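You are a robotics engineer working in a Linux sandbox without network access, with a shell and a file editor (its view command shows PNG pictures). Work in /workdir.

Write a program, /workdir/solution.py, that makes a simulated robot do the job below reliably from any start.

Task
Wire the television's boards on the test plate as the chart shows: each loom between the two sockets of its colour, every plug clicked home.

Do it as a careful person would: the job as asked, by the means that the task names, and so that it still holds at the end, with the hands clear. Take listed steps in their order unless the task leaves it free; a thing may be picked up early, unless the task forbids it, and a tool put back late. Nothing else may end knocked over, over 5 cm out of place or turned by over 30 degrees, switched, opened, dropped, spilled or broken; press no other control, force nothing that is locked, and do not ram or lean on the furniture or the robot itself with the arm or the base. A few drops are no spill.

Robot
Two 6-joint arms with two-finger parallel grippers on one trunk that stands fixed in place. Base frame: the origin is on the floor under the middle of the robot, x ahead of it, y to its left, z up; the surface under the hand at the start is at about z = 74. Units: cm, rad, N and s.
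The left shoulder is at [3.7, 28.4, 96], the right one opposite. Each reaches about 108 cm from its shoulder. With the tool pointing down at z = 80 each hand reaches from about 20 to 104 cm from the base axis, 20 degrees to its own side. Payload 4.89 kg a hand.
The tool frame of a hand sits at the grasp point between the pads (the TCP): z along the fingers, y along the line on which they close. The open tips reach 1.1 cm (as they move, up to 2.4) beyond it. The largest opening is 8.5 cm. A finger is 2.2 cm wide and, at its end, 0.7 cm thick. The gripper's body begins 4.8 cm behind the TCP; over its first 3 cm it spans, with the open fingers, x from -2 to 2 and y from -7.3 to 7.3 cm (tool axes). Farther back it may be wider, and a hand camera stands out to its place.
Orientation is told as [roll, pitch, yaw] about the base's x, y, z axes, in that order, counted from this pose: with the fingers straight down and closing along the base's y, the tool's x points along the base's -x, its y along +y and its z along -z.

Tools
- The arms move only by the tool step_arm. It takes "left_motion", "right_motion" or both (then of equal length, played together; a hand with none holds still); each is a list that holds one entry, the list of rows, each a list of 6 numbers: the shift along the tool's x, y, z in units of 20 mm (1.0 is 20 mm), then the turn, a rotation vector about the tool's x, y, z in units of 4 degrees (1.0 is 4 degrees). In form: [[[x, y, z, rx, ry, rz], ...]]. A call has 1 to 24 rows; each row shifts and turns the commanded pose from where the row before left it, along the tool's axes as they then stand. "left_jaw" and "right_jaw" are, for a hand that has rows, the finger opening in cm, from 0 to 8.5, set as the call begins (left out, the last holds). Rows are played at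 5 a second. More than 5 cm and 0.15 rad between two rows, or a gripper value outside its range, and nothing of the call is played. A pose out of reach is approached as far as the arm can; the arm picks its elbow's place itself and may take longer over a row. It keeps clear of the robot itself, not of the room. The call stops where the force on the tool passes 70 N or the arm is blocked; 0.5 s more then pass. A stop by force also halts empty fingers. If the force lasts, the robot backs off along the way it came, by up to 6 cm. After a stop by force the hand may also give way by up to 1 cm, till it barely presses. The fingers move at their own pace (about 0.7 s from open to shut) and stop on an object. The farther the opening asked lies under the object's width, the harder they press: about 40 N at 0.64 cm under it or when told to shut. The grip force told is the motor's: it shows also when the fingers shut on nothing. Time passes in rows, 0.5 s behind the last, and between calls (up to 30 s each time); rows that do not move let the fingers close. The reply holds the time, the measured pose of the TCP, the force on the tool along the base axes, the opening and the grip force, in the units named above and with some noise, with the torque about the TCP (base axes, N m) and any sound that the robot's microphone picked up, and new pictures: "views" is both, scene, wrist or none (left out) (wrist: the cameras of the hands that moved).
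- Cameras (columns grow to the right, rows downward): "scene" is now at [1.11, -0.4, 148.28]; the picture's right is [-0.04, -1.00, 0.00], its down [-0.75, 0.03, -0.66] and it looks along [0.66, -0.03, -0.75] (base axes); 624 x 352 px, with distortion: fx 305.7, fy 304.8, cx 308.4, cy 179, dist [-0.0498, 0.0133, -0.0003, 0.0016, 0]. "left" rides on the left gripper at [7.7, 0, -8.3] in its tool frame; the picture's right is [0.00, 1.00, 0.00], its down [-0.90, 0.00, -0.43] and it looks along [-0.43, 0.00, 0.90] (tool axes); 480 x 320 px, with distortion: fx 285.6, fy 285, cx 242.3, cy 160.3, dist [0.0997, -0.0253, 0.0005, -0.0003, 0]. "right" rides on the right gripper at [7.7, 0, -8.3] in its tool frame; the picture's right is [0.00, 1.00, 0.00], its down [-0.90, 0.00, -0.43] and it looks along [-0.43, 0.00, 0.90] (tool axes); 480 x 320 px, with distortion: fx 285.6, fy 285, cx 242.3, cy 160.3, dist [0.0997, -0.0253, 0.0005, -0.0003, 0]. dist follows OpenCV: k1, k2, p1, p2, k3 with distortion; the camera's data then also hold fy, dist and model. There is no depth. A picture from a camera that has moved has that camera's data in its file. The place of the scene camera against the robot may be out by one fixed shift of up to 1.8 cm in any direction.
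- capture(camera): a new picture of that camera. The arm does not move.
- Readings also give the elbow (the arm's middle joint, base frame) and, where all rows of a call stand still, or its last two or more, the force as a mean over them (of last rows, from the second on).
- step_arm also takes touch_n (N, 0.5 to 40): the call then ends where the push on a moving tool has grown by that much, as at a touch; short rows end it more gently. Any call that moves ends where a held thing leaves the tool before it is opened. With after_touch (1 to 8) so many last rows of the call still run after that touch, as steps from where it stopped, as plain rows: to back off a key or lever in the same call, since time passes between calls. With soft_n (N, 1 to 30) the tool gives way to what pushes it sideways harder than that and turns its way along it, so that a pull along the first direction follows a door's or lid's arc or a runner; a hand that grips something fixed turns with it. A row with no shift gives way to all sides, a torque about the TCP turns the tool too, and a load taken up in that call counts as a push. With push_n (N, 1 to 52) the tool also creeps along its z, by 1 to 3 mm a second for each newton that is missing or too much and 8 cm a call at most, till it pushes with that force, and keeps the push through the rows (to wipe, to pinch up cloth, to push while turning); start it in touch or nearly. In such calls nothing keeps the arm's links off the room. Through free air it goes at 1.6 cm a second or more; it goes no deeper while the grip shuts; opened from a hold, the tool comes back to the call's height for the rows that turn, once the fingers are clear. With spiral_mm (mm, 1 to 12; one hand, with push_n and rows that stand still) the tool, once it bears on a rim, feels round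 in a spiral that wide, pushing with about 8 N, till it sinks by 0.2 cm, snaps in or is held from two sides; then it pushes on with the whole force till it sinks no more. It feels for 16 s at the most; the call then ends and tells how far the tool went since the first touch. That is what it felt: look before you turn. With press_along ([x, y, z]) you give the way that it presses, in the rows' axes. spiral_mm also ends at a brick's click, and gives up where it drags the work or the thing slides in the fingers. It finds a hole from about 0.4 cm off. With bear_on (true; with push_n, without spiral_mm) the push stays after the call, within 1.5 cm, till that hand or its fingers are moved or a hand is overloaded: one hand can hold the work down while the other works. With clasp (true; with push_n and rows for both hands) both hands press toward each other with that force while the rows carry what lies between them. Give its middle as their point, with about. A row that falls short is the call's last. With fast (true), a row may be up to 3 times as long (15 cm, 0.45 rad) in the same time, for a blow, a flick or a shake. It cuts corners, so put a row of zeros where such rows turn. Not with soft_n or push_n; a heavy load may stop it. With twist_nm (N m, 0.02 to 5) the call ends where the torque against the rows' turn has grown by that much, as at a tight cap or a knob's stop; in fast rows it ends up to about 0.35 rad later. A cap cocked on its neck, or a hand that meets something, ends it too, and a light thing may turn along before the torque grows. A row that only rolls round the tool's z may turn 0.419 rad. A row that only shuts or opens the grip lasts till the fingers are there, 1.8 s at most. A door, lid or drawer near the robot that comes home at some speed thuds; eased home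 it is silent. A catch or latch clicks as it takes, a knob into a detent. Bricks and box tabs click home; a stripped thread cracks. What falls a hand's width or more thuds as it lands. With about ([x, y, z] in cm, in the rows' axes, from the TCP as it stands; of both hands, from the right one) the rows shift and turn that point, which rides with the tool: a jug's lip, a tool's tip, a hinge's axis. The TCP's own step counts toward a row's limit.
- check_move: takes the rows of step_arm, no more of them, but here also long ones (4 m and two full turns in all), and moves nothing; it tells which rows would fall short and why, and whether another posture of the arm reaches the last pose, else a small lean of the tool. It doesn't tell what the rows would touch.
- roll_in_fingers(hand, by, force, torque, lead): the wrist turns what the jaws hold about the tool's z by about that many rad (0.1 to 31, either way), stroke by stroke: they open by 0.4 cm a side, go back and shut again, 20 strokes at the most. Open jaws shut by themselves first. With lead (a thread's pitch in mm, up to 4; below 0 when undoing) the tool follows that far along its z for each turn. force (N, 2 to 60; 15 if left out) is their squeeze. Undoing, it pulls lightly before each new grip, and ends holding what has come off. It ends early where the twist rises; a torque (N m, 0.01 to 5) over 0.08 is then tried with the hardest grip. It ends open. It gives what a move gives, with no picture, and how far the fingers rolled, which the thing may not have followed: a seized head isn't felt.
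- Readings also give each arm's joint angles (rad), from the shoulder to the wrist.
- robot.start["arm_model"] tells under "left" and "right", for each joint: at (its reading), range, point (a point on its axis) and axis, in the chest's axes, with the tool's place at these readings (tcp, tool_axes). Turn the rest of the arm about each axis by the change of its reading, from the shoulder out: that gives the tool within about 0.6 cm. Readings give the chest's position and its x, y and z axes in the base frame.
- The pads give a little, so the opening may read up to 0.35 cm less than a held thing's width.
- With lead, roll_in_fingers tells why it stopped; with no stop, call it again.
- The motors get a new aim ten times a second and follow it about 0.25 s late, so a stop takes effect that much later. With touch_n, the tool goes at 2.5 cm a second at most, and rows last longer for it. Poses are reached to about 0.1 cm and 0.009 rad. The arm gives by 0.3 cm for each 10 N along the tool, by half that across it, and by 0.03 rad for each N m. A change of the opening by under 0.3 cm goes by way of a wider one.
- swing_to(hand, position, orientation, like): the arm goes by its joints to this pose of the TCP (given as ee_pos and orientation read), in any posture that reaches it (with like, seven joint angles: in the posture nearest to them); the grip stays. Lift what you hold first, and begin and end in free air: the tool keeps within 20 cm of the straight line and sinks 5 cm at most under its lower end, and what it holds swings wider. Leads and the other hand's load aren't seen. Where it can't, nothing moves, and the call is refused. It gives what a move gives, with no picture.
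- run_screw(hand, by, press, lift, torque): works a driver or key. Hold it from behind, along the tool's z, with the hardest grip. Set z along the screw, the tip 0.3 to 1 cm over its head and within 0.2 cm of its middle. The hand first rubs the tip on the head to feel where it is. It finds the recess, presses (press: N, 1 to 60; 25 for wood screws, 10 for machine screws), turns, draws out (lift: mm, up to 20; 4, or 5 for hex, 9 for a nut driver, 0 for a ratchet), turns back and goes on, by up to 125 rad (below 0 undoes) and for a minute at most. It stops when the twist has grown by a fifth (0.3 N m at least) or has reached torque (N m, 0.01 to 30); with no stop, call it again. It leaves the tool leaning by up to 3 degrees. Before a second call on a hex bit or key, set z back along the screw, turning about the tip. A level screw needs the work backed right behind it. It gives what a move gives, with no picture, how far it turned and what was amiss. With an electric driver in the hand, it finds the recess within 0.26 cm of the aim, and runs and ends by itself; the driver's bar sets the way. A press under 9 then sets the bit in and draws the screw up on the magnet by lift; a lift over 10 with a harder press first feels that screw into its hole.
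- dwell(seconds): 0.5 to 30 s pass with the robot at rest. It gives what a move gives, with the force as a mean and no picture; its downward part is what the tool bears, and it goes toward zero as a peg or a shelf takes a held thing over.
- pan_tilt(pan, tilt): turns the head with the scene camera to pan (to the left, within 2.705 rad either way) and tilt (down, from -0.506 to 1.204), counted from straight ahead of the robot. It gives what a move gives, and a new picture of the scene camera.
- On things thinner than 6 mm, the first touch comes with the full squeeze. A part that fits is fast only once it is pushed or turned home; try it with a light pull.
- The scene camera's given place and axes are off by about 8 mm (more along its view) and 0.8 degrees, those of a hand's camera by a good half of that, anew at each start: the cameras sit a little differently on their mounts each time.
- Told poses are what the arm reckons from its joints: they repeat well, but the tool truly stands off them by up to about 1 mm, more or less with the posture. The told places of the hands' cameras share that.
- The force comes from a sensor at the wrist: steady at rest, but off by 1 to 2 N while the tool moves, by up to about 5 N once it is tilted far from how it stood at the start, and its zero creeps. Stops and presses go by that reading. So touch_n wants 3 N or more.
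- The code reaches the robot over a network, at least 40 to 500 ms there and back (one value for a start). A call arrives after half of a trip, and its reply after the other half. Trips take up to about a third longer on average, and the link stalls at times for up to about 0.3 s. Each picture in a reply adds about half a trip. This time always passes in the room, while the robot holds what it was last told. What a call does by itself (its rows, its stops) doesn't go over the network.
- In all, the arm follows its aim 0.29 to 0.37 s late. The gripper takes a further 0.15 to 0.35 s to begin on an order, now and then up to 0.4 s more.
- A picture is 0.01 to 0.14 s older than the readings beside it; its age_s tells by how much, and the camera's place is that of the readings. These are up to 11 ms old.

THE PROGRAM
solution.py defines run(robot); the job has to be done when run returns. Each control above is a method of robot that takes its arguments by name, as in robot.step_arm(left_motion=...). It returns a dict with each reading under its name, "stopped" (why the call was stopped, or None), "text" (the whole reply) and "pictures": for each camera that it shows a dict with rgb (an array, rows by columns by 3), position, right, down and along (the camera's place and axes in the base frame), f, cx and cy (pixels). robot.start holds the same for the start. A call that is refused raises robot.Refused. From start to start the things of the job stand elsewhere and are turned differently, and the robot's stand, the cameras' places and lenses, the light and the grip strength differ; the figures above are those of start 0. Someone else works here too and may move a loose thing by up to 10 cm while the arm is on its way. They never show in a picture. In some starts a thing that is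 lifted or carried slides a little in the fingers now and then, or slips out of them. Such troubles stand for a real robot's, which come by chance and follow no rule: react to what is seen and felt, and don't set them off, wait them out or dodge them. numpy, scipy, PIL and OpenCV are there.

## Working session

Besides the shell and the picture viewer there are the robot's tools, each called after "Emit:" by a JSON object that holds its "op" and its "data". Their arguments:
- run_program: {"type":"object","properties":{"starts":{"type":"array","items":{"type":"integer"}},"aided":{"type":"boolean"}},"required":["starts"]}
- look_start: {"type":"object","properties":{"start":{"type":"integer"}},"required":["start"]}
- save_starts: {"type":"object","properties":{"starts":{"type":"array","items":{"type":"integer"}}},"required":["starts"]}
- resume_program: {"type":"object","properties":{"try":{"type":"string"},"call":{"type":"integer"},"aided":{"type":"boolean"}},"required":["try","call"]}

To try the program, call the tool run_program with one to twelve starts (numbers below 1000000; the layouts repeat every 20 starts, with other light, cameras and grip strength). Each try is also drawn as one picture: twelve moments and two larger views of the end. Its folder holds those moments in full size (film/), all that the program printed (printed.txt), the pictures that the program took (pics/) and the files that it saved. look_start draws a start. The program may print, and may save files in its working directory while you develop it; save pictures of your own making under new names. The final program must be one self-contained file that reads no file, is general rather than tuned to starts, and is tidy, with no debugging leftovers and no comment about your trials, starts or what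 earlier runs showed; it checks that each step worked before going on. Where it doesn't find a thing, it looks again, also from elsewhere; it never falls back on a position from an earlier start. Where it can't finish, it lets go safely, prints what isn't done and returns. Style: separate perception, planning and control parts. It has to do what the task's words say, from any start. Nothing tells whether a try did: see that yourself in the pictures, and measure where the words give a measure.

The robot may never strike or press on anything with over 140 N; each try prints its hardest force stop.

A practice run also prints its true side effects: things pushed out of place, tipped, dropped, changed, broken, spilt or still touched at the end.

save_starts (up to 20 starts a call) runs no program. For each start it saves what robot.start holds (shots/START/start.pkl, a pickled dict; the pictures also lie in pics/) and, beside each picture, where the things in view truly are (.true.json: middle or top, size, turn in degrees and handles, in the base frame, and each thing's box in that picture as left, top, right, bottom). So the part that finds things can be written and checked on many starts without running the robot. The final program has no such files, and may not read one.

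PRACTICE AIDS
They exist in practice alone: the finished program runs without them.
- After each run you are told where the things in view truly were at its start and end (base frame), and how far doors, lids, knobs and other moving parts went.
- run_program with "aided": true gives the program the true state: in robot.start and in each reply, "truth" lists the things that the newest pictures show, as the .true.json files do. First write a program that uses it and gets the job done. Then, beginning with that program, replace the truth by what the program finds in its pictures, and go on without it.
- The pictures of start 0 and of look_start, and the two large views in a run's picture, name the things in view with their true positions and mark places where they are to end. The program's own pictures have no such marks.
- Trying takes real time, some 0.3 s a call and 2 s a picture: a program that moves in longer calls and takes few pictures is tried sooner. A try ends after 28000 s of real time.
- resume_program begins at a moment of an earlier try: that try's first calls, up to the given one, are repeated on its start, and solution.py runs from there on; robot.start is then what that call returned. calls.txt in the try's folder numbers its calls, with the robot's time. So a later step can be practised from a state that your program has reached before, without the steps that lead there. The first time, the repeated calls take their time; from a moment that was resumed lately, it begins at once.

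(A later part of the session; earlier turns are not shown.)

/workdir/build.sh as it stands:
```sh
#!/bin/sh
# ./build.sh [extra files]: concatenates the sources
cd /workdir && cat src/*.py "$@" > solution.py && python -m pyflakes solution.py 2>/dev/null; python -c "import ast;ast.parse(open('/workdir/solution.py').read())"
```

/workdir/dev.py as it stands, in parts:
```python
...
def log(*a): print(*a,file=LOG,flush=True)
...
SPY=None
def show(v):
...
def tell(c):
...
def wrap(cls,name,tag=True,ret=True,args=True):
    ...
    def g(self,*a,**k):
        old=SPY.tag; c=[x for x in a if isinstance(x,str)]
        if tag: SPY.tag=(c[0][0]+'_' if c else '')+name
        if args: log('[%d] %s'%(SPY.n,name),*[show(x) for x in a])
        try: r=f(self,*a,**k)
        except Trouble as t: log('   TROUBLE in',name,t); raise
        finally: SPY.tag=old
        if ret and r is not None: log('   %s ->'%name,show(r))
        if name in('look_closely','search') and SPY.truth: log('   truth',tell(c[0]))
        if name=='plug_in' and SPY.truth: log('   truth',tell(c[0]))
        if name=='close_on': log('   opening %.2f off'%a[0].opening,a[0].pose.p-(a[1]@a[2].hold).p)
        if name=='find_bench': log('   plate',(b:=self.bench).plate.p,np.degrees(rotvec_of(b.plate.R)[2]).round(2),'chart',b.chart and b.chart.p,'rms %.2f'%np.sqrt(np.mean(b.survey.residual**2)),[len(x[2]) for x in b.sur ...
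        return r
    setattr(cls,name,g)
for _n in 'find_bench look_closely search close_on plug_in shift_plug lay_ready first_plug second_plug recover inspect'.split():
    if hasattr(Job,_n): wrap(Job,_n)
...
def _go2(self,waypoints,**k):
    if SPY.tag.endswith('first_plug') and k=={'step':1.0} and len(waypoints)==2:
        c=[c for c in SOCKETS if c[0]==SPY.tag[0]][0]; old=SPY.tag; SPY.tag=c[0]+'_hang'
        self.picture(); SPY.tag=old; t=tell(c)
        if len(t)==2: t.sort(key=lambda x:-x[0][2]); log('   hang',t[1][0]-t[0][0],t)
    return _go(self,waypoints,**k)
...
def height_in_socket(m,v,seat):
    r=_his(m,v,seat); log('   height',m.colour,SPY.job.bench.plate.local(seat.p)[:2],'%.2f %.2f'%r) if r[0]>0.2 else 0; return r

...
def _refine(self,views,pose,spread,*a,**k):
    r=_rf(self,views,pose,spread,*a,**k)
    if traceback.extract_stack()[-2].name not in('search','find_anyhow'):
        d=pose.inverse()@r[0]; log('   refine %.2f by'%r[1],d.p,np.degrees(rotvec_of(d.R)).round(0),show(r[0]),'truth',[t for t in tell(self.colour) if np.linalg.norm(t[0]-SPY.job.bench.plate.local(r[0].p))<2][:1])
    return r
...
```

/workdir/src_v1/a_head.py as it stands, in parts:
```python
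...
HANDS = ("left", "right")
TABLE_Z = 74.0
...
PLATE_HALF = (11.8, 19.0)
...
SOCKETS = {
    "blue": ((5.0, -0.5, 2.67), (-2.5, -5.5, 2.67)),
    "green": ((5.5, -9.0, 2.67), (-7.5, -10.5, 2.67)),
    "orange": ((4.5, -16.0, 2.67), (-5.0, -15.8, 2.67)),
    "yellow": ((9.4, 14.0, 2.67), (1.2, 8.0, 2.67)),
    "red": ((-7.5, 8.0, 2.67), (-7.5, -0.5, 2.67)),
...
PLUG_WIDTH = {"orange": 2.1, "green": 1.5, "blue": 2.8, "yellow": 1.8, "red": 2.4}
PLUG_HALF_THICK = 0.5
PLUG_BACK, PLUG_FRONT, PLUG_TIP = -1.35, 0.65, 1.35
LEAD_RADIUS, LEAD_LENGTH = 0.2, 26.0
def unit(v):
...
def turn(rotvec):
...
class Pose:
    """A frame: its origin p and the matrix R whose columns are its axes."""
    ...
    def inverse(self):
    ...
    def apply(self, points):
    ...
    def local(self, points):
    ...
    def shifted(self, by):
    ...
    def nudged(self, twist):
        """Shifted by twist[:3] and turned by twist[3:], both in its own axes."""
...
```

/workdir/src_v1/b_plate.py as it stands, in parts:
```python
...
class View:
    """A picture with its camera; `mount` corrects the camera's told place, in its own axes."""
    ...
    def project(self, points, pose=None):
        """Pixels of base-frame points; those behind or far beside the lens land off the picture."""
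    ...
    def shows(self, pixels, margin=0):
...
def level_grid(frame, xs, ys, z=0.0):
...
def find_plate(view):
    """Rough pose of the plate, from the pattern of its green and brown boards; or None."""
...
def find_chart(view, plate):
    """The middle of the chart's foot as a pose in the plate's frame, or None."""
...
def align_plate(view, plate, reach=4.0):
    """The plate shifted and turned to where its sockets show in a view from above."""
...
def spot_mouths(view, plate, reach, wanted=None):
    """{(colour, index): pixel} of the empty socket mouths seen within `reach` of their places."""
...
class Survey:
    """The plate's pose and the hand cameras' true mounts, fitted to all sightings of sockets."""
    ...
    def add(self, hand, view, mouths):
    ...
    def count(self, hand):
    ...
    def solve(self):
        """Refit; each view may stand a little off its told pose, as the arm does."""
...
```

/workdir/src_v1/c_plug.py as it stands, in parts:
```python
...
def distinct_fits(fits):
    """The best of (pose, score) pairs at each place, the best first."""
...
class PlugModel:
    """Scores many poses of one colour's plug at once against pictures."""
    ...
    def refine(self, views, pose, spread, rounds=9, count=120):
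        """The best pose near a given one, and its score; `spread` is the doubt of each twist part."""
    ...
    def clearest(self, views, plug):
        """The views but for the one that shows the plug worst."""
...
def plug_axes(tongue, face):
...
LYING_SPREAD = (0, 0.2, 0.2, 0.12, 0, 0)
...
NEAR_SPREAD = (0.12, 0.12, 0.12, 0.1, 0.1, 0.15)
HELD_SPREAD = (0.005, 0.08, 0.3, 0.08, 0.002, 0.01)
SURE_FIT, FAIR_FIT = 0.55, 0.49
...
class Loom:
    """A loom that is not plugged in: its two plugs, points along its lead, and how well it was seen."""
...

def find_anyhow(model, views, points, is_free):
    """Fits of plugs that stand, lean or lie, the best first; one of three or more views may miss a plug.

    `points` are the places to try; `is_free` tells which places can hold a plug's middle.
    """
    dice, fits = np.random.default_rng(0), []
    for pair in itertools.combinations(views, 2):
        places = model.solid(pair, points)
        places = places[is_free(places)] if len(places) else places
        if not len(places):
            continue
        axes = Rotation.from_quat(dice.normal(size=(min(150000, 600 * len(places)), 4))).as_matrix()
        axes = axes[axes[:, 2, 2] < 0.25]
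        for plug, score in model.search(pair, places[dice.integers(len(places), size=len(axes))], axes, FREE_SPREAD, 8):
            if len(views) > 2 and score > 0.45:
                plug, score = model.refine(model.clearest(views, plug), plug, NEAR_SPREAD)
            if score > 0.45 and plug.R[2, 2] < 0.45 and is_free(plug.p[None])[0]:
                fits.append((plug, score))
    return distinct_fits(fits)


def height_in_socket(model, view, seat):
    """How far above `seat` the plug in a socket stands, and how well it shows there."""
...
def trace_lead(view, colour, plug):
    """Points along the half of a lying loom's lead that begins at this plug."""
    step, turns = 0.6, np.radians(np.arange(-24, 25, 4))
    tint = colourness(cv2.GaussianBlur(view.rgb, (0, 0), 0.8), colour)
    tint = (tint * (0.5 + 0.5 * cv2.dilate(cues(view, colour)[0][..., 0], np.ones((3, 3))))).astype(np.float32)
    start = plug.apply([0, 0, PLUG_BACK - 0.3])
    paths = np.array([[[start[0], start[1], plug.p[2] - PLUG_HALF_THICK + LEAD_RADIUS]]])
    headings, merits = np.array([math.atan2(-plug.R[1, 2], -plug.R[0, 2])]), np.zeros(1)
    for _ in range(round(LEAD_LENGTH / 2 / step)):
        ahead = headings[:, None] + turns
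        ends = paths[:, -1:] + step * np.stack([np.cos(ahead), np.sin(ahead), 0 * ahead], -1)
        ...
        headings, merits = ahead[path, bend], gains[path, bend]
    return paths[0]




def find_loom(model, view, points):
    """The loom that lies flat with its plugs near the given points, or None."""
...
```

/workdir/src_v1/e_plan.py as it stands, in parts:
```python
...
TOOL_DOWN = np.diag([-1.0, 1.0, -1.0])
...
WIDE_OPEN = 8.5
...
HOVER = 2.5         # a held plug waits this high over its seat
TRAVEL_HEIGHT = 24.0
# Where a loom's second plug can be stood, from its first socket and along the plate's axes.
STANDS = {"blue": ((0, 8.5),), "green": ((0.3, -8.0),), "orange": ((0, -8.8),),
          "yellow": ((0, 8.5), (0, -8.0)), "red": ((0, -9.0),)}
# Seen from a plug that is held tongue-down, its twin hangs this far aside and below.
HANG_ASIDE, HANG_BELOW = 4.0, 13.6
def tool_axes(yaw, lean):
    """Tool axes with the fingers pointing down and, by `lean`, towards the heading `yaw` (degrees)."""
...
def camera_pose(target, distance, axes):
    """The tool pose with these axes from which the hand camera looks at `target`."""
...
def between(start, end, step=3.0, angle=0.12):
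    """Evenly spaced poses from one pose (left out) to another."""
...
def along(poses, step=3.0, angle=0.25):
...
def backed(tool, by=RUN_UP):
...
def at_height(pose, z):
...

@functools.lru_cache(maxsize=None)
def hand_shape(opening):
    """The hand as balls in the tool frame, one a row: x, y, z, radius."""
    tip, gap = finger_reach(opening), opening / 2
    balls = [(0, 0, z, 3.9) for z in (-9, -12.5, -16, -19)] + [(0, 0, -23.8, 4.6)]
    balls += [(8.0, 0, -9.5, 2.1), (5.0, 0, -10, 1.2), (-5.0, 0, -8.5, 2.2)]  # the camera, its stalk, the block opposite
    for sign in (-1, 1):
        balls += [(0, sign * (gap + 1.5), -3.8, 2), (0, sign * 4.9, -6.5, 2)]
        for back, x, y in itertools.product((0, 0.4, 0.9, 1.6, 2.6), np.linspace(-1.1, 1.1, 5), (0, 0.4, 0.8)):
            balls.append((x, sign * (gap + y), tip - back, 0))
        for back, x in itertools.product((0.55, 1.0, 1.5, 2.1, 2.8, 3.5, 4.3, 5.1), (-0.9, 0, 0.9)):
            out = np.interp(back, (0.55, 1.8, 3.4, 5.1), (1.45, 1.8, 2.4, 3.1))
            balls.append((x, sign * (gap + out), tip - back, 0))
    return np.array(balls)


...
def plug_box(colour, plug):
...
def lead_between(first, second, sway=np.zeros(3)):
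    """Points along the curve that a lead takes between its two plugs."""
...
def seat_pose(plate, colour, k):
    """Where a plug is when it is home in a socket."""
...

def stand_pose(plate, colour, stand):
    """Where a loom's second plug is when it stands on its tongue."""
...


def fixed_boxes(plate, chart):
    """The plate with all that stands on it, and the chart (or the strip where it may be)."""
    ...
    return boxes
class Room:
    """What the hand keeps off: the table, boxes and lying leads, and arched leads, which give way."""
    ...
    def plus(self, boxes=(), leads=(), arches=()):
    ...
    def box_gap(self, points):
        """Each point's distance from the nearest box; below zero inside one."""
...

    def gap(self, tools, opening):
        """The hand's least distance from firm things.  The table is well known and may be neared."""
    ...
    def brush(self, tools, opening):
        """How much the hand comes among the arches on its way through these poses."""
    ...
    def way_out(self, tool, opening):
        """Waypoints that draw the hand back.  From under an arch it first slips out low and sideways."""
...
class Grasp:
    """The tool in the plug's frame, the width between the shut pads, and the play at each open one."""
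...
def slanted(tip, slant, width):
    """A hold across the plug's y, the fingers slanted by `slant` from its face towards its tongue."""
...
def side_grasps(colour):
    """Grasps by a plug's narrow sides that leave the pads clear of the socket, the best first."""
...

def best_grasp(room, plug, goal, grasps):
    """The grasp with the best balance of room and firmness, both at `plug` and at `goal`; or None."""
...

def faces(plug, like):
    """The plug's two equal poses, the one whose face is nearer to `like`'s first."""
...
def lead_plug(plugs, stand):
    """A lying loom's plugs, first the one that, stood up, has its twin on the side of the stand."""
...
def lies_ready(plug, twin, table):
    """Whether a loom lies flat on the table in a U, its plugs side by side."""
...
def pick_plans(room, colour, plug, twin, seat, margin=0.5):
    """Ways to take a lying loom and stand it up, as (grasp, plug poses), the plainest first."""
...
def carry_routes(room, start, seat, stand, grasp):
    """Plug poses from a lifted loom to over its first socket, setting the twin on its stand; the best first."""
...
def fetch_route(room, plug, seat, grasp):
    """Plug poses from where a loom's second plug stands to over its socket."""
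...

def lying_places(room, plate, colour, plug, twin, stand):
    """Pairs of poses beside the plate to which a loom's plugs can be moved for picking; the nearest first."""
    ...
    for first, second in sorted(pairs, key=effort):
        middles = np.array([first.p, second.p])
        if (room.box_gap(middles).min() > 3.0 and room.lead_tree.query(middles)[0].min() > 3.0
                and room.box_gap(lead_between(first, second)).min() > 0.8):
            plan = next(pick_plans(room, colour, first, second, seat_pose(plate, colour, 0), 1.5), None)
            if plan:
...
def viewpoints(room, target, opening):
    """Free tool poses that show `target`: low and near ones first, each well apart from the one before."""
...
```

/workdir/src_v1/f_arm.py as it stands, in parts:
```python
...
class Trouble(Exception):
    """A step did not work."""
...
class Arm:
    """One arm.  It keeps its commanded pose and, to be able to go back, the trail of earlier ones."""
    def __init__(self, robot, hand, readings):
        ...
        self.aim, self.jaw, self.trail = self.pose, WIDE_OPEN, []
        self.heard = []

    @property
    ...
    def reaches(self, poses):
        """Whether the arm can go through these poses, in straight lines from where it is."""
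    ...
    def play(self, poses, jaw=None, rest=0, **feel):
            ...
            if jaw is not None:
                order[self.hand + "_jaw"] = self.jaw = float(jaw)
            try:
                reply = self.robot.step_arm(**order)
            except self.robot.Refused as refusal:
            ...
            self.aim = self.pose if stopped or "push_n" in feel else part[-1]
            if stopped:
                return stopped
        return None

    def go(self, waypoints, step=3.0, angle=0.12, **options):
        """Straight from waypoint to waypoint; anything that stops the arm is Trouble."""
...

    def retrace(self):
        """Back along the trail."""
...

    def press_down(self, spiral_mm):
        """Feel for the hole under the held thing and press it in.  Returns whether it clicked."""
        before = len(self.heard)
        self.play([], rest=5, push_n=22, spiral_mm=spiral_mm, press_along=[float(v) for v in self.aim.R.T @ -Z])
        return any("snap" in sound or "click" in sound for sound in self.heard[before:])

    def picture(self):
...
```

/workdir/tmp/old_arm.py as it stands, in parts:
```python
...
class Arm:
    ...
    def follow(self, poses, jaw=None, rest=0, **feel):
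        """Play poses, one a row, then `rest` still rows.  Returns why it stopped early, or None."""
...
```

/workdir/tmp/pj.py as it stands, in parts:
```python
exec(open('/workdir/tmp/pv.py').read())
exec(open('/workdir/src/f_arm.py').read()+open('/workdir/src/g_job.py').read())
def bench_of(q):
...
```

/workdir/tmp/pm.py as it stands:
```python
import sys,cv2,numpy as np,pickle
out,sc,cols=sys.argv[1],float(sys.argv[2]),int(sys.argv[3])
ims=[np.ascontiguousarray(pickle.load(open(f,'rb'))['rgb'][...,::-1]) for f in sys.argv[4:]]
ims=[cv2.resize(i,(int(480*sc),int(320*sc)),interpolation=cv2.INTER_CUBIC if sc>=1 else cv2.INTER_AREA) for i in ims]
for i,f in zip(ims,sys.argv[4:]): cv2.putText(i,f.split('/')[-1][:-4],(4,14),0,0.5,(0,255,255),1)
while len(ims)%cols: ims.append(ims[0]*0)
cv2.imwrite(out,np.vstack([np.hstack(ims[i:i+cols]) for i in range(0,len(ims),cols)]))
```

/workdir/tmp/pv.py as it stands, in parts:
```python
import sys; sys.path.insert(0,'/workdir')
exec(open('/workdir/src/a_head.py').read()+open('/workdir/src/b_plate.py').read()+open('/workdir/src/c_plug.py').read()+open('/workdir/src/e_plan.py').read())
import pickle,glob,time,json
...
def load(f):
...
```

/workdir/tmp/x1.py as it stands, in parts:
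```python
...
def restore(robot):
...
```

```bash
cd /workdir && python3 - <<'E'
import json,glob,numpy as np
for s in range(20):
    f=glob.glob(f'shots/{s}/pics/*scene*.true.json')[0]; t=json.load(open(f)); t=t['things'] if isinstance(t,dict) else t
    out=[(x['name'],np.round(x['centre'],1).tolist(),x.get('tilt')) for x in t if ('loom' in x['name'] and x['centre'][2]>74.35) or ('plug' in x['name'] and (x['centre'][2]>74.6 or abs(x.get('tilt',90)-90)>3))]
    print(s,out)
E
python3 tmp/pm.py tmp/m.png 1.3 3 $(ls runs/021_start18/p*look_over.pkl | head -3); sed -n 1,22p runs/021_start18/log.txt | cut -c1-200
```

```text
0 [('green loom', [60.2, -30.0, 75.0], None)]
1 []
2 []
3 []
4 []
5 []
6 []
7 []
8 []
9 []
10 []
11 []
12 []
13 []
14 []
15 []
16 []
17 []
18 [('blue loom', [70.5, -32.4, 74.4], None), ('blue plug', [70.1, -23.9, 74.6], 85), ('green loom', [64.8, -28.6, 74.5], None)]
19 []
[0] find_bench
   plate [68.42 3.93 73.95] 0.17 chart [17.40 2.90 0] rms 0.27 [10, 4, 5, 5, 9, 4, 5, 6]
[20] first_plug blue
   plan_first P([1.58 -27.83 0.50] a[0.25 0.97 0] n[0 0 1.00]) twin [0 2.90 0.12] (0, 8.5) None
[22] lay_ready right blue [P([1.58 -27.83 0.50] a[0.25 0.97 0] n[0 0 1.00]) P([4.42 -28.43 0.50] a[0.02 1.00 0] n[0 0 1.00])] [0 8.50]
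[23] shift_plug right blue P([4.42 -28.43 0.50] a[0.02 1.00 0] n[0 0 1.00]) P([7.39 -29.31 0.50] a[0.25 0.97 0] n[0 0 1.00]) .
[25] close_on right P([4.42 -28.43 0.50] a[0.02 1.00 0] n[0 0 1.00]) G(slant0 at[-0.40 0 -2.75] play0.55 c0.00)
   opening 0.36 off [0.11 0.13 -0.06]
   shift_plug -> True
[32] first_plug blue
   plan_first P([1.57 -27.82 0.50] a[0.25 0.97 0] n[0 0 1.00]) twin [0 6.09 0] (0, 8.5) swing 0 top 23
   refine 0.67 by [0 -0.01 -0.03] [0 0 0] P([1.55 -27.85 0.50] a[0.25 0.97 0] n[0 0 1.00]) truth [[1.60 -27.84 0.65] y76 t85]
   refine 0.72 by [0 0.04 -0.03] [0 0 0] P([7.51 -29.35 0.50] a[0.26 0.97 0] n[0 0 1.00]) truth [[7.50 -29.35 0.55] y-159 t90]
   plan_first P([1.55 -27.85 0.50] a[0.25 0.97 0] n[0 0 1.00]) twin [0 6.14 0.04] (0, 8.5) swing 0 top 23
[40] close_on right P([1.55 -27.85 0.50] a[0.25 0.97 0] n[0 0 1.00]) G(slant55 at[0.40 0 0.04] play0.65 c0.10)
   opening 2.79 off [0.05 0.09 0.01]
[47] plug_in right blue 0 G(slant55 at[0.40 0 0.04] play0.65 c0.10)
   refine 0.68 by [0 -0.05 -0.04] [0 0 0] P([5.18 -0.47 5.80] a[0 0 -1.00] n[-1.00 0 0]) truth [[5.08 -0.45 5.85] y180 t4]
   press (4,) True went [-0.18 -0.10 -0.94] force [-1.60 -1.20 0.50] opening 2.79
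[53] second_plug blue
[53] look_closely right blue [73.39 11.95 75.80]
   look_closely -> [P([6.44 7.56 1.31] a[-0.78 0.49 -0.40] n[-0.31 0.25 0.92]) [. .]]
```

View /workdir/tmp/m.png

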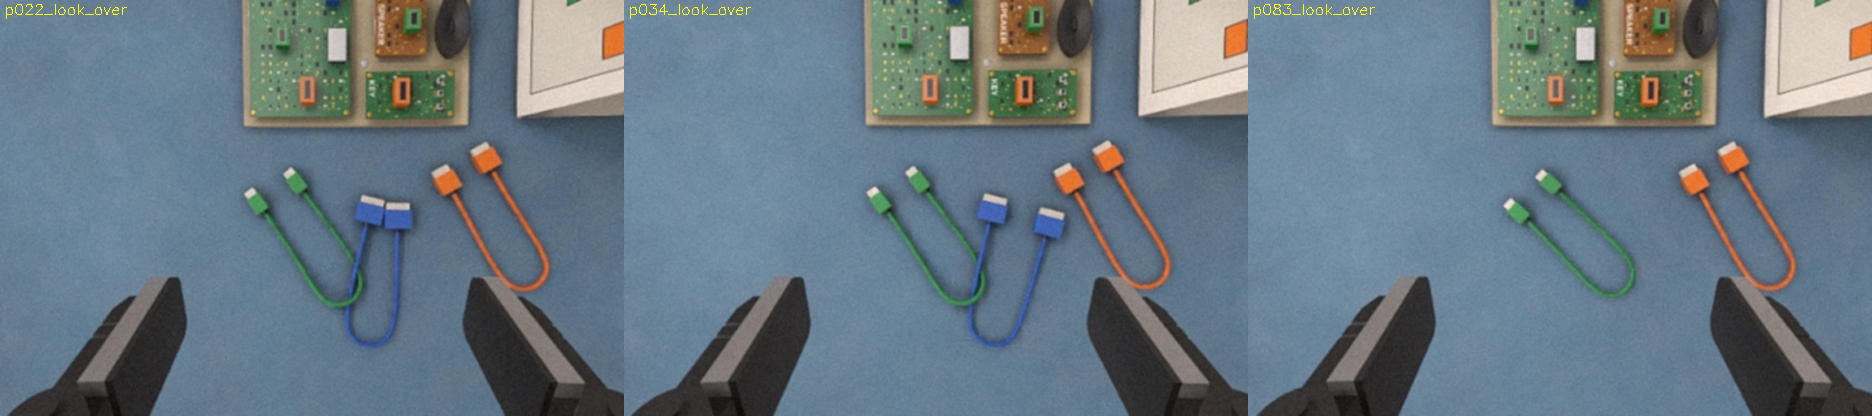

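```bash
cd /workdir && python3 - <<'E'
def sub(path,old,new):
    s=open(path).read(); assert s.count(old)==1,(path,old,s.count(old)); open(path,'w').write(s.replace(old,new))
def between_(path,a,b,new):
    s=open(path).read(); i=s.index(a); j=s.index(b,i); open(path,'w').write(s[:i]+new+s[j:])
P='src/e_plan.py'
sub(P,'''STANDS = {"blue": ((0, 8.5),), "green": ((0.3, -8.0),), "orange": ((0, -8.8),),
          "yellow": ((0, 8.5), (0, -8.0)), "red": ((0, -9.0),)}
''','''STANDS = {"blue": ((0.3, 8.5),), "green": ((0.3, -8.0),), "orange": ((0, -8.8),),
          "yellow": ((0, 8.5), (0, -8.0)), "red": ((-0.3, -9.0),)}
SPARE_STANDS = tuple(itertools.product((0, -3, 3, -6, 6), (-8.5, 8.5, -5.5, 5.5)))
''')
between_(P,'def stand_pose(','def fixed_boxes(','')
between_(P,'@functools.lru_cache(maxsize=None)\ndef lead_grasps','def best_grasp(','''@functools.lru_cache(maxsize=None)
def lead_grasps():
    """Pinches, from all sides, of the straight piece of lead behind a plug."""
    grasps = []
    for behind, degrees, spin, (deep, play, cost) in itertools.product(
            (0.3, 2.0, 3.5), (0, 25, 50), range(0, 360, 20),
            ((1.6, 0.9, 0), (0.9, 0.6, 0.15), (0.4, 0.55, 0.3), (0.4, 0.35, 0.45))):
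        slant = math.radians(degrees)
        tip = (1.1 * math.sin(slant) - deep, 0, PLUG_BACK - behind - 1.1 * math.cos(slant))
        hold = Pose(np.zeros(3), turn(math.radians(spin) * Z)) @ slanted(tip, slant, 2 * LEAD_RADIUS)
        grasps.append(Grasp(hold, 2 * LEAD_RADIUS, play, cost + 0.06 * behind + 0.002 * degrees))
    return grasps


''')
sub(P,'def faces(plug, like):','''def stand_pose(room, colour, seat, stand):
    """A plug on its tongue at `stand` from a seat, let down onto what is there."""
    pose = at_height(seat.nudged([-stand[0], stand[1], 0, 0, 0, 0]), room.table + PLUG_TIP)
    corners = np.array(list(itertools.product((-0.3, 0.3), PLUG_WIDTH[colour] * np.array([-0.4, 0, 0.4]), [PLUG_TIP])))
    while room.box_gap(pose.apply(corners)).min() < 0:
        pose = pose.shifted(0.1 * Z)
    return pose


def choose_stand(room, colour, seat, other_seat):
    """A place beside `seat` from which a standing plug can be taken to the other seat."""
    def hand_at(stand):
        plug = stand_pose(room, colour, seat, stand)
        grasp = plug.p[2] < seat.p[2] + 1 and best_grasp(room, plug, other_seat, side_grasps(colour))
        return grasp and [plug @ grasp.hold, backed(plug @ grasp.hold, 3)]

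    for stand in STANDS[colour]:
        if hand_at(stand):
            return stand
    hands = {stand: hand_at(stand) for stand in SPARE_STANDS}
    return min((stand for stand in hands if hands[stand]), default=STANDS[colour][0],
               key=lambda stand: room.brush(hands[stand], 3.0) + 0.2 * math.dist(stand, STANDS[colour][0]))


def faces(plug, like):''')
sub(P,'def lying_places(','''def shift_plans(room, moves, least_height=0.0):
    """Ways to move a plug by its lead, as (grasp, plug poses), the best first.

    `moves` are the (start, goal, cost) to choose from.
    """
    plans = []
    for start, goal, cost in moves:
        top = max(start.p[2] + 1, goal.p[2] + 1, room.table + least_height)
        while room.box_gap(np.array([at_height(pose, top).p for pose in along([start, goal], 1.0)])).min() < 1.5:
            top += 0.5
        path = [start, at_height(start, top), at_height(goal, top), goal]
        for grasp in lead_grasps():
            ends = [start @ grasp.hold, goal @ grasp.hold]
            gap = room.gap(ends, grasp.jaw) if max(tool.R[2, 2] for tool in ends) < -0.45 else 0
            if gap <= 0:
                continue
            tools = along([backed(ends[0])] + [pose @ grasp.hold for pose in path] + [backed(ends[1])], 4, 0.5)
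            awkward = sum(0.3 * abs(tool.R[2, 1]) + 0.3 * max(-tool.R[0, 2], 0) + 0.1 * tool.R[0, 0] for tool in ends)
            if room.gap(tools, grasp.jaw) > 0:
                plans.append((cost + grasp.cost + awkward + 0.05 * room.brush(tools, grasp.jaw) - min(gap, 0.6), grasp, path))
    return [plan[1:] for plan in sorted(plans, key=lambda plan: plan[0])]


def standing_moves(plug, seated, stand):
    """Moves that put a fallen plug back on its stand with the bend of its lead towards the seated plug."""
    side = math.copysign(1, stand.local(seated.p)[1])
    start = min(faces(plug, stand), key=lambda pose: pose.gap(stand)[1] - 0.25 * np.clip(side * pose.local(seated.p)[1], -4, 4))
    return [(start, stand.nudged([0, 0, 0, 0, 0, spin]), abs(spin) / 3) for spin in (0, -0.45, 0.45)]


def lying_places(''')
sub(P,'''        middles = np.array([first.p, second.p])
        if (room.box_gap(middles).min() > 3.0 and room.lead_tree.query(middles)[0].min() > 3.0
                and room.box_gap(lead_between(first, second)).min() > 0.8):
''','''        middles, lead = np.array([first.p, second.p]), lead_between(first, second)
        if min(room.box_gap(middles).min(), room.lead_gap(middles)) > 3.0 and room.box_gap(lead).min() > 0.8 < room.lead_gap(lead):
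''')
sub(P,'''    def gap(self, tools, opening):''','''    def lead_gap(self, points):
        return float(self.lead_tree.query(points)[0].min())

    def gap(self, tools, opening):''')

A='src/f_arm.py'
sub(A,'''        self.heard = []
''','''        self.heard, self.held_width = [], None
''')
sub(A,'''                order[self.hand + "_jaw"] = self.jaw = float(jaw)
''','''                order[self.hand + "_jaw"] = self.jaw = float(jaw)
                self.held_width = None
''')
sub(A,'''            if stopped:
                return stopped
        return None
''','''            if self.held_width and self.opening < self.held_width - 0.2:
                self.held_width, stopped = None, "what it held has slipped"
            if stopped:
                return stopped
        return None
''')
between_(A,'    def retrace(self):','    def press_down(','''    def retrace(self, raised):
        """Back along the trail, so much higher."""
        trail, self.trail = self.trail[::-1], []
        self.go([pose.shifted(raised * Z) for pose in trail], step=2.0)
        self.trail = []

    def set_jaw(self, jaw):
        self.play([], jaw=jaw, rest=6)

    def grip(self, width):
        """Shut the fingers on a thing of this width; from here on a slip stops the arm."""
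        self.set_jaw(0)
        self.trail = []
        if not -0.25 < self.opening - width < (0.12 if width > 1 else 0.4):
            raise Trouble(f"the fingers shut to {self.opening:.2f} cm on a width of {width:.2f} cm")
        self.held_width = self.opening

''')
sub(A,'''        self.play([], rest=5, push_n=22, spiral_mm=spiral_mm, press_along=[float(v) for v in self.aim.R.T @ -Z])
''','''        self.play([], rest=5, push_n=22, spiral_mm=spiral_mm, press_along=[float(v) for v in self.aim.R.T @ -Z])
''')

C='src/c_plug.py'
sub(C,'def find_anyhow(','''def settled(model, views, fit, table):
    """A fit that all but lies on the table, made to lie flat on it."""
    plug, score = fit
    if abs(plug.R[2, 0]) > 0.9 and plug.p[2] < table + 1.0:
        flat = Pose(np.append(plug.p[:2], table + PLUG_HALF_THICK), plug_axes(unit(plug.R[:, 2] * [1, 1, 0]), Z))
        flat, flat_score = model.refine(views, flat, LYING_SPREAD)
        if flat_score > score - 0.04:
            return flat, max(score, flat_score)
    return fit


def find_anyhow(''')
sub(C,'''def find_anyhow(model, views, points, is_free):''','''def find_anyhow(model, views, points, table, is_free):''')
sub(C,'''            if len(views) > 2 and score > 0.45:
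                plug, score = model.refine(model.clearest(views, plug), plug, NEAR_SPREAD)
            if score > 0.45 and plug.R[2, 2] < 0.45 and is_free(plug.p[None])[0]:
                fits.append((plug, score))
''','''            clear = pair
            if len(views) > 2 and score > 0.45:
                clear = model.clearest(views, plug)
                plug, score = model.refine(clear, plug, NEAR_SPREAD)
            if score > 0.45 and plug.R[2, 2] < 0.45 and is_free(plug.p[None])[0]:
                fits.append(settled(model, clear, (plug, score), table))
''')
sub(C,'''    return paths[0]




def find_loom''','''    return paths[0]


def find_loom''')
E
cat > src/g_job.py <<'E'
# =============================================================================================
# THE JOB
# =============================================================================================

# Views of the sockets for the left hand, mirrored for the right: target, distance, yaw, lean.
SURVEY_VIEWS = (((0, 4, 2.5), 30, 0, 0), ((-4, 6, 2.5), 18, 0, 30),
                ((2, 6, 2.5), 19, -35, 0), ((0, 7, 2.5), 20, 90, -55))
# The spots, left of the plate, round which the table is looked over; mirrored for the right.
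TABLE_SPOTS = ((-4, 28), (-20, 14), (8, 40))
LOOKING_JAW = 4.0
STEPS_PER_TURN, MOST_TURNS = 10, 12


class Bench:
    """What is known of the plate, the chart and the looms."""

    def __init__(self, plate, chart):
        self.survey, self.chart = Survey(plate), chart
        self.home = set()   # (colour, index) of the sockets with a plug clicked home
        self.lying = {}     # colour: the Loom, while neither plug is home
        self.loose = {}     # colour: the pose of the other plug, while one is home
        self.sway = {}      # colour: the side to which its arch leans

    @property
    def plate(self):
        return self.survey.plate

    def seat(self, colour, k):
        return seat_pose(self.plate, colour, k)

    def empty(self, colour):
        return [k for k in (0, 1) if (colour, k) not in self.home]

    def room(self, without=None):
        """All that is in the way, but for the loose parts of the loom `without`."""
        boxes = fixed_boxes(self.plate, self.chart) + [plug_box(colour, self.seat(colour, k)) for colour, k in self.home]
        leads, arches = [], []
        for colour in SOCKETS:
            empty = self.empty(colour)
            if colour == without:
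                continue
            if not empty:
                sway = 6 * self.sway.get(colour, 0) * self.plate.R[:, 1]
                arches.append(lead_between(self.seat(colour, 0), self.seat(colour, 1), sway))
            elif len(empty) == 1 and colour in self.loose:
                boxes.append(plug_box(colour, self.loose[colour]))
                arches.append(lead_between(self.seat(colour, 1 - empty[0]), self.loose[colour]))
            elif colour in self.lying:
                boxes += [plug_box(colour, plug) for plug in self.lying[colour].plugs]
                leads.append(self.lying[colour].lead)
        return Room(self.plate.p[2], boxes, leads, arches)


class Job:
    def __init__(self, robot):
        self.robot, self.bench = robot, None
        readings = dict(robot.start)
        self.arms = {hand: Arm(robot, hand, readings) for hand in HANDS}
        self.models = {colour: PlugModel(colour) for colour in SOCKETS}
        self.worker = {colour: self.arm_for(pair[0][1]) for colour, pair in SOCKETS.items()}
        self.last_held = {}     # colour: where the loom was when it was last let go
        self.relaid = set()     # the looms that have been moved on the table

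    def arm_for(self, side):
        return self.arms["left" if side > 0 else "right"]

    def both_arms(self, colour):
        return self.worker[colour], self.arm_for(-self.worker[colour].side)

    # ----- moving an empty hand -------------------------------------------------------------

    def park(self, arm):
        spot = Pose(np.array([50, 56 * arm.side, TABLE_Z + 34]), TOOL_DOWN)
        if arm.aim.gap(spot)[0] > 1:
            arm.go([at_height(arm.aim, max(arm.aim.p[2], TABLE_Z + TRAVEL_HEIGHT + 4)), spot], jaw=WIDE_OPEN)

    def way_to(self, arm, goal, jaw):
        """Waypoints to a pose, once the other arm is out of the way."""
        self.park(self.arm_for(-arm.side))
        return self.bench.room().route(arm.aim, goal, max(jaw, arm.jaw))

    def travel(self, arm, goal, jaw):
        arm.go(self.way_to(arm, goal, jaw), jaw=jaw, rest=2)

    def withdraw(self, arm, jaw):
        """Open the fingers and draw the hand back."""
        arm.set_jaw(jaw)
        arm.go(self.bench.room().way_out(arm.aim, jaw), step=1.2)

    # ----- looking --------------------------------------------------------------------------

    def view(self, arm):
        return View(arm.picture(), self.bench.survey.mount[arm.hand])

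    def view_from(self, arm, pose, jaw=WIDE_OPEN):
        self.travel(arm, pose, jaw)
        return self.view(arm)

    def views_from(self, arm, poses, jaw):
        """Views from those of the poses that are in reach."""
        for pose in poses:
            if arm.reaches(self.way_to(arm, pose, jaw)):
                yield self.view_from(arm, pose, jaw)

    def find_bench(self):
        """Find the plate and the chart, then fix the plate and the hand cameras by the sockets."""
        for arm in self.arms.values():
            self.park(arm)
        pan, tilt = self.robot.start["head pan, tilt"]
        for to_left, down in ((0, 0), (0, -0.15), (0.4, 0), (-0.4, 0), (0, 0.2)):
            scene = View(self.robot.pan_tilt(pan=pan + to_left, tilt=min(tilt + down, 1.2))["pictures"]["scene"])
            plate = find_plate(scene)
            if plate:
                self.bench = Bench(plate, find_chart(scene, plate))
                if self.bench.chart:
                    break
        if not self.bench:
            raise Trouble("the test plate is nowhere to be seen")
        survey = self.bench.survey
        for arm in self.arms.values():
            for k, (target, distance, yaw, lean) in enumerate(SURVEY_VIEWS):
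                target = survey.plate.apply(np.multiply(target, [1, arm.side, 1]))
                view = self.view_from(arm, camera_pose(target, distance, tool_axes(yaw * arm.side, lean)))
                plate = align_plate(view, survey.plate, 7) if k == 0 else survey.plate
                if not survey.sightings:
                    survey.plate = plate
                survey.add(arm.hand, view, spot_mouths(view, plate, 0.9))
                survey.solve()
            if survey.count(arm.hand) < 2:
                raise Trouble(f"the {arm.hand} hand's camera does not make out the sockets")

    def look_over(self, arm, spot):
        """Note the looms that lie flat on the table round a spot on this arm's side of the plate."""
        bench = self.bench
        target = bench.plate.apply([spot[0], spot[1] * arm.side, PLUG_HALF_THICK])
        for view in self.views_from(arm, [camera_pose(target, 40, tool_axes(90 * arm.side, -25.5))], WIDE_OPEN):
            points = level_grid(Pose(target, bench.plate.R), np.arange(-32, 32, 0.3), np.arange(-24, 24, 0.3))
            points = points[view.shows(view.project(points), 8)]
            points = points[np.any(abs(bench.plate.local(points)[:, :2]) > PLATE_HALF, axis=1)]
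            for colour, model in self.models.items():
                loom = find_loom(model, view, points) if len(bench.empty(colour)) == 2 else None
                known = bench.lying.get(colour)
                if loom and (not known or self.worker[colour] is arm or loom.merit > known.merit):
                    bench.lying[colour], self.worker[colour] = loom, arm

    def loose_plugs(self, colour, views, centre, reach):
        """Fits of this colour's loose plugs within `reach` of `centre`, the best first."""
        room, steps = self.bench.room(colour), np.arange(-reach, reach, 0.3)
        ground = Pose(np.append(centre[:2], room.table), np.eye(3))
        points = np.vstack([level_grid(ground, steps, steps, z).reshape(-1, 3) for z in np.arange(0.5, 6.5, 0.3)])
        fits = find_anyhow(self.models[colour], views, points, room.table, lambda places: room.box_gap(places) > 0.33)
        return [fit for fit in fits if fit[1] > FAIR_FIT]

    def look_closely(self, arm, colour, centre):
        """The loose plug at about `centre`, or None, and the views that show it."""
        views = []
        for view in self.views_from(arm, viewpoints(self.bench.room(), centre, LOOKING_JAW), LOOKING_JAW):
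            views.append(view)
            plug, score = max(self.loose_plugs(colour, views, centre, 4), default=(None, 0),
                              key=lambda fit: min(fit[1], SURE_FIT) - 0.01 * np.linalg.norm(fit[0].p - centre))
            if len(views) == 3 or score > SURE_FIT:
                return plug, views
        return None, views

    def search(self, arm, colour, centres, wanted):
        """Loose plugs in any attitude, sought from high up round one centre after another."""
        found = []
        for centre in centres:
            centre = np.append(centre[:2], self.bench.plate.p[2] + 2)
            poses = [camera_pose(centre, 35, tool_axes(yaw, 3)) for yaw in (-75, -25, 25, 75)]
            found += self.loose_plugs(colour, list(self.views_from(arm, poses, WIDE_OPEN)), centre, 15)
            found = distinct_fits(found)[:wanted]
            if len(found) == wanted and found[-1][1] > SURE_FIT:
                break
        if len(found) < wanted:
            raise Trouble("a plug is nowhere to be seen")
        return [plug for plug, _ in found]

    def find_loose_loom(self, colour):
        """A loom that is not plugged in: looked for flat on the table, then anywhere and in any attitude."""
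        bench, (arm, other_arm) = self.bench, self.both_arms(colour)
        before = bench.lying.pop(colour, None)
        centres = [self.last_held.pop(colour)] if colour in self.last_held else []
        looks = [(arm, TABLE_SPOTS[0])] if centres else itertools.product((arm, other_arm), TABLE_SPOTS)
        for look in looks:
            self.look_over(*look)
            if colour in bench.lying:
                return bench.lying[colour]
        centres += [before.plugs[0].p] if before else []
        centres += [bench.plate.apply([x, y * arm.side, 0]) for y in (5, 30) for x in (-14, 10)]
        plugs = self.search(arm, colour, centres, 2)
        bench.lying[colour], self.last_held[colour] = Loom(tuple(plugs), lead_between(*plugs), FAIR_FIT), plugs[0].p
        return bench.lying[colour]

    def inspect(self):
        """Look at the wired sockets; those without a plug down in them no longer count as done."""
        bench = self.bench
        for arm in self.arms.values():
            arm.heard.clear()
            sockets = [(colour, k) for colour, k in bench.home if SOCKETS[colour][0][1] * arm.side > 0]
            target = bench.plate.apply([0, 8 * arm.side, 3])
            poses = [camera_pose(target, 33, tool_axes(yaw, 12)) for yaw in (-20, 20)] if sockets else []
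            views = list(self.views_from(arm, poses, WIDE_OPEN))
            mouths = set().union(*(spot_mouths(view, bench.plate, 0.4, sockets) for view in views))
            for colour, k in sockets:
                seat = bench.seat(colour, k)
                heights = [height_in_socket(self.models[colour], view, seat)[0] for view in views]
                if (colour, k) in mouths or min(heights, default=0) > 0.35:
                    bench.home.remove((colour, k))
                    bench.loose[colour], self.last_held[colour] = seat.shifted(0.7 * Z), seat.p

    # ----- handling -------------------------------------------------------------------------

    def close_on(self, arm, plug, grasp):
        """From the start of the run-up, take a plug."""
        tool = plug @ grasp.hold
        arm.go([backed(tool, 1.5)], step=1.5, jaw=grasp.jaw, rest=2)
        arm.play(between(arm.aim, tool, 0.3), touch_n=6)
        if arm.pose.gap(tool)[0] > 0.45:
            raise Trouble("the fingers met something short of the plug")
        arm.grip(grasp.width)

    def press_home(self, arm, colour, k, held, spiral_mm):
        """Press the held plug down.  It is home if it clicks, or is both felt and seen to be at its seat."""
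        seat = self.bench.seat(colour, k)
        if not arm.press_down(spiral_mm):
            height, score = height_in_socket(self.models[colour], self.view(arm), seat)
            if height > 0.12 or score < FAIR_FIT or (arm.pose @ held).p[2] > seat.p[2] + 0.15:
                return False
        self.bench.home.add((colour, k))
        return True

    def plug_in(self, arm, colour, k, grasp):
        """Click the held plug, which hangs over its socket, home."""
        model, seat, held = self.models[colour], self.bench.seat(colour, k), grasp.hold.inverse()
        for spiral_mm, ahead in ((4, 0), (6, 0), (6, 0.3), (6, -0.3)):
            arm.go([seat.shifted(HOVER * Z) @ held.inverse()], step=1, rest=2)
            if not arm.held_width:
                raise Trouble("the plug has slipped out of the fingers")
            seen, score = model.refine([self.view(arm)], arm.pose @ held, HELD_SPREAD)
            if score > FAIR_FIT:
                held = arm.pose.inverse() @ seen
            arm.go([seat.shifted(0.9 * Z + ahead * X) @ held.inverse()], step=1, rest=2)
            if self.press_home(arm, colour, k, held, spiral_mm):
                return
        raise Trouble("the plug does not click home")

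    def shift_plug(self, colour, plans):
        """Move a plug by its lead, after the best of the plans that an arm can follow."""
        for arm in self.both_arms(colour):
            refused = []
            for grasp, path in plans:
                tools = [pose @ grasp.hold for pose in path]
                if any(tools[0].gap(first)[1] + tools[-1].gap(last)[1] < 0.2 for first, *_, last in refused):
                    continue
                if not arm.reaches(self.way_to(arm, backed(tools[0]), grasp.jaw) + tools):
                    refused.append(tools)
                    continue
                self.travel(arm, backed(tools[0]), grasp.jaw)
                self.close_on(arm, path[0], grasp)
                arm.go(tools[1:3] + [tools[3].shifted(Z)], step=1.0, angle=0.08)
                arm.play(between(arm.aim, tools[3], 0.3), touch_n=6)
                self.withdraw(arm, grasp.jaw + 0.4)
                return
        raise Trouble("the plug lies where neither it nor its lead can be taken")

    def lay_ready(self, arm, colour, plugs, stand):
        """Move a loom that cannot be taken as it lies, plug by plug, to a free place on the table."""
        bench, refused = self.bench, []
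        room = bench.room(colour)
        for goals, (grasp, rise) in lying_places(room, bench.plate, colour, *plugs, stand):
            if any(distance < 3 and angle < 0.2 for distance, angle in map(goals[0].gap, refused)):
                continue
            outwards = 1.5 * unit((goals[0].p - [0, 28 * arm.side, 0]) * [1, 1, 0])
            tools = [pose @ grasp.hold for pose in [goals[0].shifted(outwards), goals[0].shifted(-outwards), *rise]]
            if arm.reaches(self.way_to(arm, backed(tools[0]), grasp.jaw) + tools):
                break
            refused.append(goals[0])
        else:
            raise Trouble("there is no free place to take the loom from")
        self.relaid.add(colour)
        plugs = list(plugs)
        for k in sorted((0, 1), key=lambda k: -np.linalg.norm(goals[k].p - plugs[1 - k].p)):
            distance, angle = plugs[k].gap(goals[k])
            if distance < 0.6 and angle < 0.2:
                continue
            plug, _ = self.look_closely(arm, colour, plugs[k].p)
            if not plug or np.linalg.norm(plug.p - plugs[1 - k].p) < 1:
                return
            on_plate = room.box_gap(lead_between(plug, plugs[1 - k]) * [1, 1, 0] + room.table * Z).min() < -0.5
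            moves = [(start, goals[k], start.gap(goals[k])[1]) for start in faces(plug, goals[k])]
            self.last_held[colour] = goals[k].p
            self.shift_plug(colour, shift_plans(room.plus([plug_box(colour, plugs[1 - k])]), moves, TRAVEL_HEIGHT * on_plate))
            plugs[k] = goals[k]

    def plan_first(self, arm, colour, plug, twin, stand):
        """(grasp, tool poses that stand the loom up, tool poses that carry it), all in reach; or None."""
        room, seat = self.bench.room(colour), self.bench.seat(colour, 0)
        if not lies_ready(plug, twin, room.table):
            return None
        for grasp, rise in pick_plans(room, colour, plug, twin, seat):
            tool = plug @ grasp.hold
            way_in = self.way_to(arm, backed(tool), grasp.jaw) + [tool]
            routes = carry_routes(room, rise[-1], seat, stand, grasp)
            rise = [pose @ grasp.hold for pose in rise]
            for route in routes[:4] if arm.reaches(way_in + rise) else ():
                route = [pose @ grasp.hold for pose in route]
                if arm.reaches(way_in + rise + route):
                    return grasp, rise, route
        return None

    def first_plug(self, colour):
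        """Take a loom from the table, stand one plug beside the far socket and click the other into it."""
        bench, model = self.bench, self.models[colour]
        loom = self.find_loose_loom(colour)
        arm, room, seat = self.worker[colour], bench.room(colour), bench.seat(colour, 0)
        stand = choose_stand(room, colour, seat, bench.seat(colour, 1))
        plug, twin = lead_plug(loom.plugs, stand)
        tangled = colour not in self.relaid and room.lead_gap(loom.lead) < 2 * LEAD_RADIUS
        plan = None if tangled else self.plan_first(arm, colour, plug, twin, stand)
        if plan:
            view = self.view_from(arm, backed(plug @ plan[0].hold), 6.0)
            (plug, score), (twin, _) = (model.refine([view], pose, LYING_SPREAD) for pose in (plug, twin))
            if score < FAIR_FIT:
                raise Trouble("the loom is no longer where it was")
            plan = self.plan_first(arm, colour, plug, twin, stand)
        if not plan:
            self.lay_ready(arm, colour, (plug, twin), stand)
            return
        grasp, rise, route = plan
        try:
            self.close_on(arm, plug, grasp)
            arm.go(rise[:2], step=1.0, angle=0.08)
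            arm.go(rise[2:] + route[:3], step=2.0, angle=0.08, rest=5)
            arm.go(route[3:], step=1.0)
            self.plug_in(arm, colour, 0, grasp)
        finally:
            self.last_held[colour] = arm.aim.p
        bench.loose[colour], bench.sway[colour] = stand_pose(room, colour, seat, stand), math.copysign(1, stand[1])
        self.withdraw(arm, grasp.jaw)

    def plan_second(self, arm, colour, plug, seat):
        """(the plug's pose by the face that suits, grasp, tool poses to over the socket), all in reach; or None."""
        room = self.bench.room(colour)
        for pose in faces(plug, seat):
            grasp = best_grasp(room, pose, seat, side_grasps(colour))
            if grasp:
                tool, *route = (at @ grasp.hold for at in [pose] + fetch_route(room, pose, seat, grasp))
                if arm.reaches(self.way_to(arm, backed(tool), grasp.jaw) + [tool] + route):
                    return pose, grasp, route
        return None

    def stand_again(self, colour, plug, seated, seat):
        """Put a fallen second plug back on its tongue."""
        room = self.bench.room(colour)
        stand = stand_pose(room, colour, seated, choose_stand(room, colour, seated, seat))
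        far_leg = lead_between(seated, plug)[:15]
        self.shift_plug(colour, shift_plans(room.plus(arches=[far_leg]), standing_moves(plug, seated, stand)))
        self.bench.loose[colour] = stand

    def second_plug(self, colour):
        """Fetch a loom's loose plug and click it into the empty socket."""
        bench, model, arm = self.bench, self.models[colour], self.worker[colour]
        k = bench.empty(colour)[0]
        seat, seated = bench.seat(colour, k), bench.seat(colour, 1 - k)
        plug, views = self.look_closely(arm, colour, bench.loose[colour].p)
        if not plug:
            centres = [(seated.p + bench.loose[colour].p) / 2] + [seated.p + 14 * way for way in (-X, Y, -Y, X)]
            bench.loose[colour], = self.search(arm, colour, centres, 1)
            return
        bench.loose[colour] = plug
        plan = self.plan_second(arm, colour, plug, seat)
        if plan:
            views.append(self.view_from(arm, backed(plan[0] @ plan[1].hold), LOOKING_JAW))
            plug, score = model.refine(views if len(views) == 3 else model.clearest(views, plug), plug, NEAR_SPREAD)
            if score < FAIR_FIT:
                raise Trouble("the second plug is no longer where it was")
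            plan = self.plan_second(arm, colour, plug, seat)
        if not plan:
            self.stand_again(colour, plug, seated, seat)
            return
        plug, grasp, route = plan
        self.close_on(arm, plug, grasp)
        in_mouth = np.all(abs(seat.local(plug.p)) < [0.3, 0.3, 0.6])
        if not (in_mouth and self.press_home(arm, colour, k, grasp.hold.inverse(), 2)):
            arm.go(route, step=1.2, angle=0.08)
            self.plug_in(arm, colour, k, grasp)
        self.withdraw(arm, grasp.jaw)

    # ----- the order of the work ------------------------------------------------------------

    def let_go(self):
        """Put back what is held, higher up if it now hangs by its lead, and draw the hand away."""
        for arm in self.arms.values():
            with contextlib.suppress(Trouble):
                if arm.jaw == 0 and arm.opening > 0.2:
                    arm.retrace(0 if arm.held_width else 3.5)
            with contextlib.suppress(Trouble):
                if arm.jaw == 0 or arm.aim.p[2] < TABLE_Z + 8:
                    self.withdraw(arm, arm.jaw or min(max(arm.opening + 1.0, 2.0), WIDE_OPEN))

    def attempt(self, step, *details):
        try:
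            step(*details)
        except Trouble as trouble:
            print(*details, trouble, sep=": ")
            self.let_go()

    def wire(self, colour):
        for _ in range(STEPS_PER_TURN):
            empty = self.bench.empty(colour)
            if empty:
                self.attempt(self.first_plug if len(empty) == 2 else self.second_plug, colour)

    def unwired(self):
        return [colour for colour in SOCKETS if not self.bench or self.bench.empty(colour)]

    def do(self):
        """Wire loom after loom.  One that comes out again goes first, one that fails goes last."""
        self.find_bench()
        queue = list(SOCKETS)
        for _ in range(MOST_TURNS):
            colour = queue.pop(0)
            self.wire(colour)
            if self.bench.empty(colour):
                queue.append(colour)
            if not queue or any("pop" in sound for arm in self.arms.values() for sound in arm.heard):
                self.attempt(self.inspect)
                queue = [colour for colour in self.unwired() if colour not in queue] + queue
            if not queue:
                return

    def stand_back(self):
        self.let_go()
        for arm in self.arms.values():
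            with contextlib.suppress(Trouble):
                self.park(arm)


def run(robot):
    job = Job(robot)
    try:
        job.attempt(job.do)
    finally:
        job.stand_back()
        unwired = job.unwired()
        print("Not done, the looms: " + ", ".join(unwired) if unwired else "All five looms are wired.")
E
printf '\n\n' >> src/f_arm.py; tail -c 300 src/f_arm.py | cat -A | tail -6
python3 - <<'E'
s=open('/workdir/dev.py').read()
s=s.replace("'find_bench look_closely search close_on plug_in shift_plug lay_ready first_plug second_plug recover inspect'","'find_bench look_closely search close_on plug_in shift_plug lay_ready stand_again first_plug second_plug let_go inspect'")
s=s.replace("        if args: log('[%d] %s'%(SPY.n,name),*[show(x) for x in a])","        if args: log('[%d] %s'%(SPY.n,name),*([show(x) for x in a] if name!='shift_plug' else [len(a[1]),a[1] and show(a[1][0][1][-1])]))")
s=s.replace("        if name=='plug_in' and SPY.truth","        if name in('shift_plug',) and SPY.truth: self.worker[c[0]].picture(); log('   truth',tell(c[0]))\n        if name=='inspect': log('   missing',[(c,k) for c in SOCKETS for k in self.bench.empty(c)])\n        if name=='plug_in' and SPY.truth")
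s=s.replace("not in('search','find_anyhow')","not in('search','find_anyhow','settled')")
s=s.replace("if r[0]>0.2 else 0","if r[0]>0.3 else 0")
s=s.replace("        self.picture(); SPY.tag=old; t=tell(c)","        if SPY.truth: self.picture()\n        SPY.tag=old; t=tell(c)")
open('/workdir/dev.py','w').write(s)
E
./build.sh dev.py; grep -n 'stand_pose' tmp/wo.py | head -2
```

```text
        return any("snap" in sound or "click" in sound for sound in self.heard[before:])$
$
    def picture(self):$
        return self.robot.capture(camera=self.hand)["pictures"][self.hand]$
$
$
7:        g=best_grasp(room,seat if k==0 else stand_pose(b.plate,c,st),seat,side_grasps(c))
8:        b.home.add((c,k)); b.loose[c]=stand_pose(b.plate,c,st); b.sway[c]=np.sign(st[1])
```

```bash
cd /workdir && sed -i 's/room.table \* Z).min() < -0.5/room.table * Z).min() < -0.3/' src/g_job.py && cat > tmp/rec.sh <<'EOF'
#!/bin/sh
# rec.sh run colour: go on wiring from the last picture of a run
python3 tmp/mk.py $(ls runs/$1/p*.pkl | tail -1) <<E
def _run(robot):
    job,b=restore(robot); c='$2'
    $3
    job.wire(c)
    log('END',b.empty(c),tell(c))
E
./build.sh dev.py tmp/x1.py; tail -1 runs/$1/calls.txt
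EOF
chmod +x tmp/rec.sh; cat > tmp/last.sh <<'EOF'
#!/bin/sh
d=$(ls -d runs/* | tail -1); echo $d; grep -v -E 'force on the tool changed|^   refine' $d/log.txt | cut -c1-${W:-190}
EOF
chmod +x tmp/last.sh; tmp/rec.sh 030_start0 blue
```

```text
71 136.9 s capture
```

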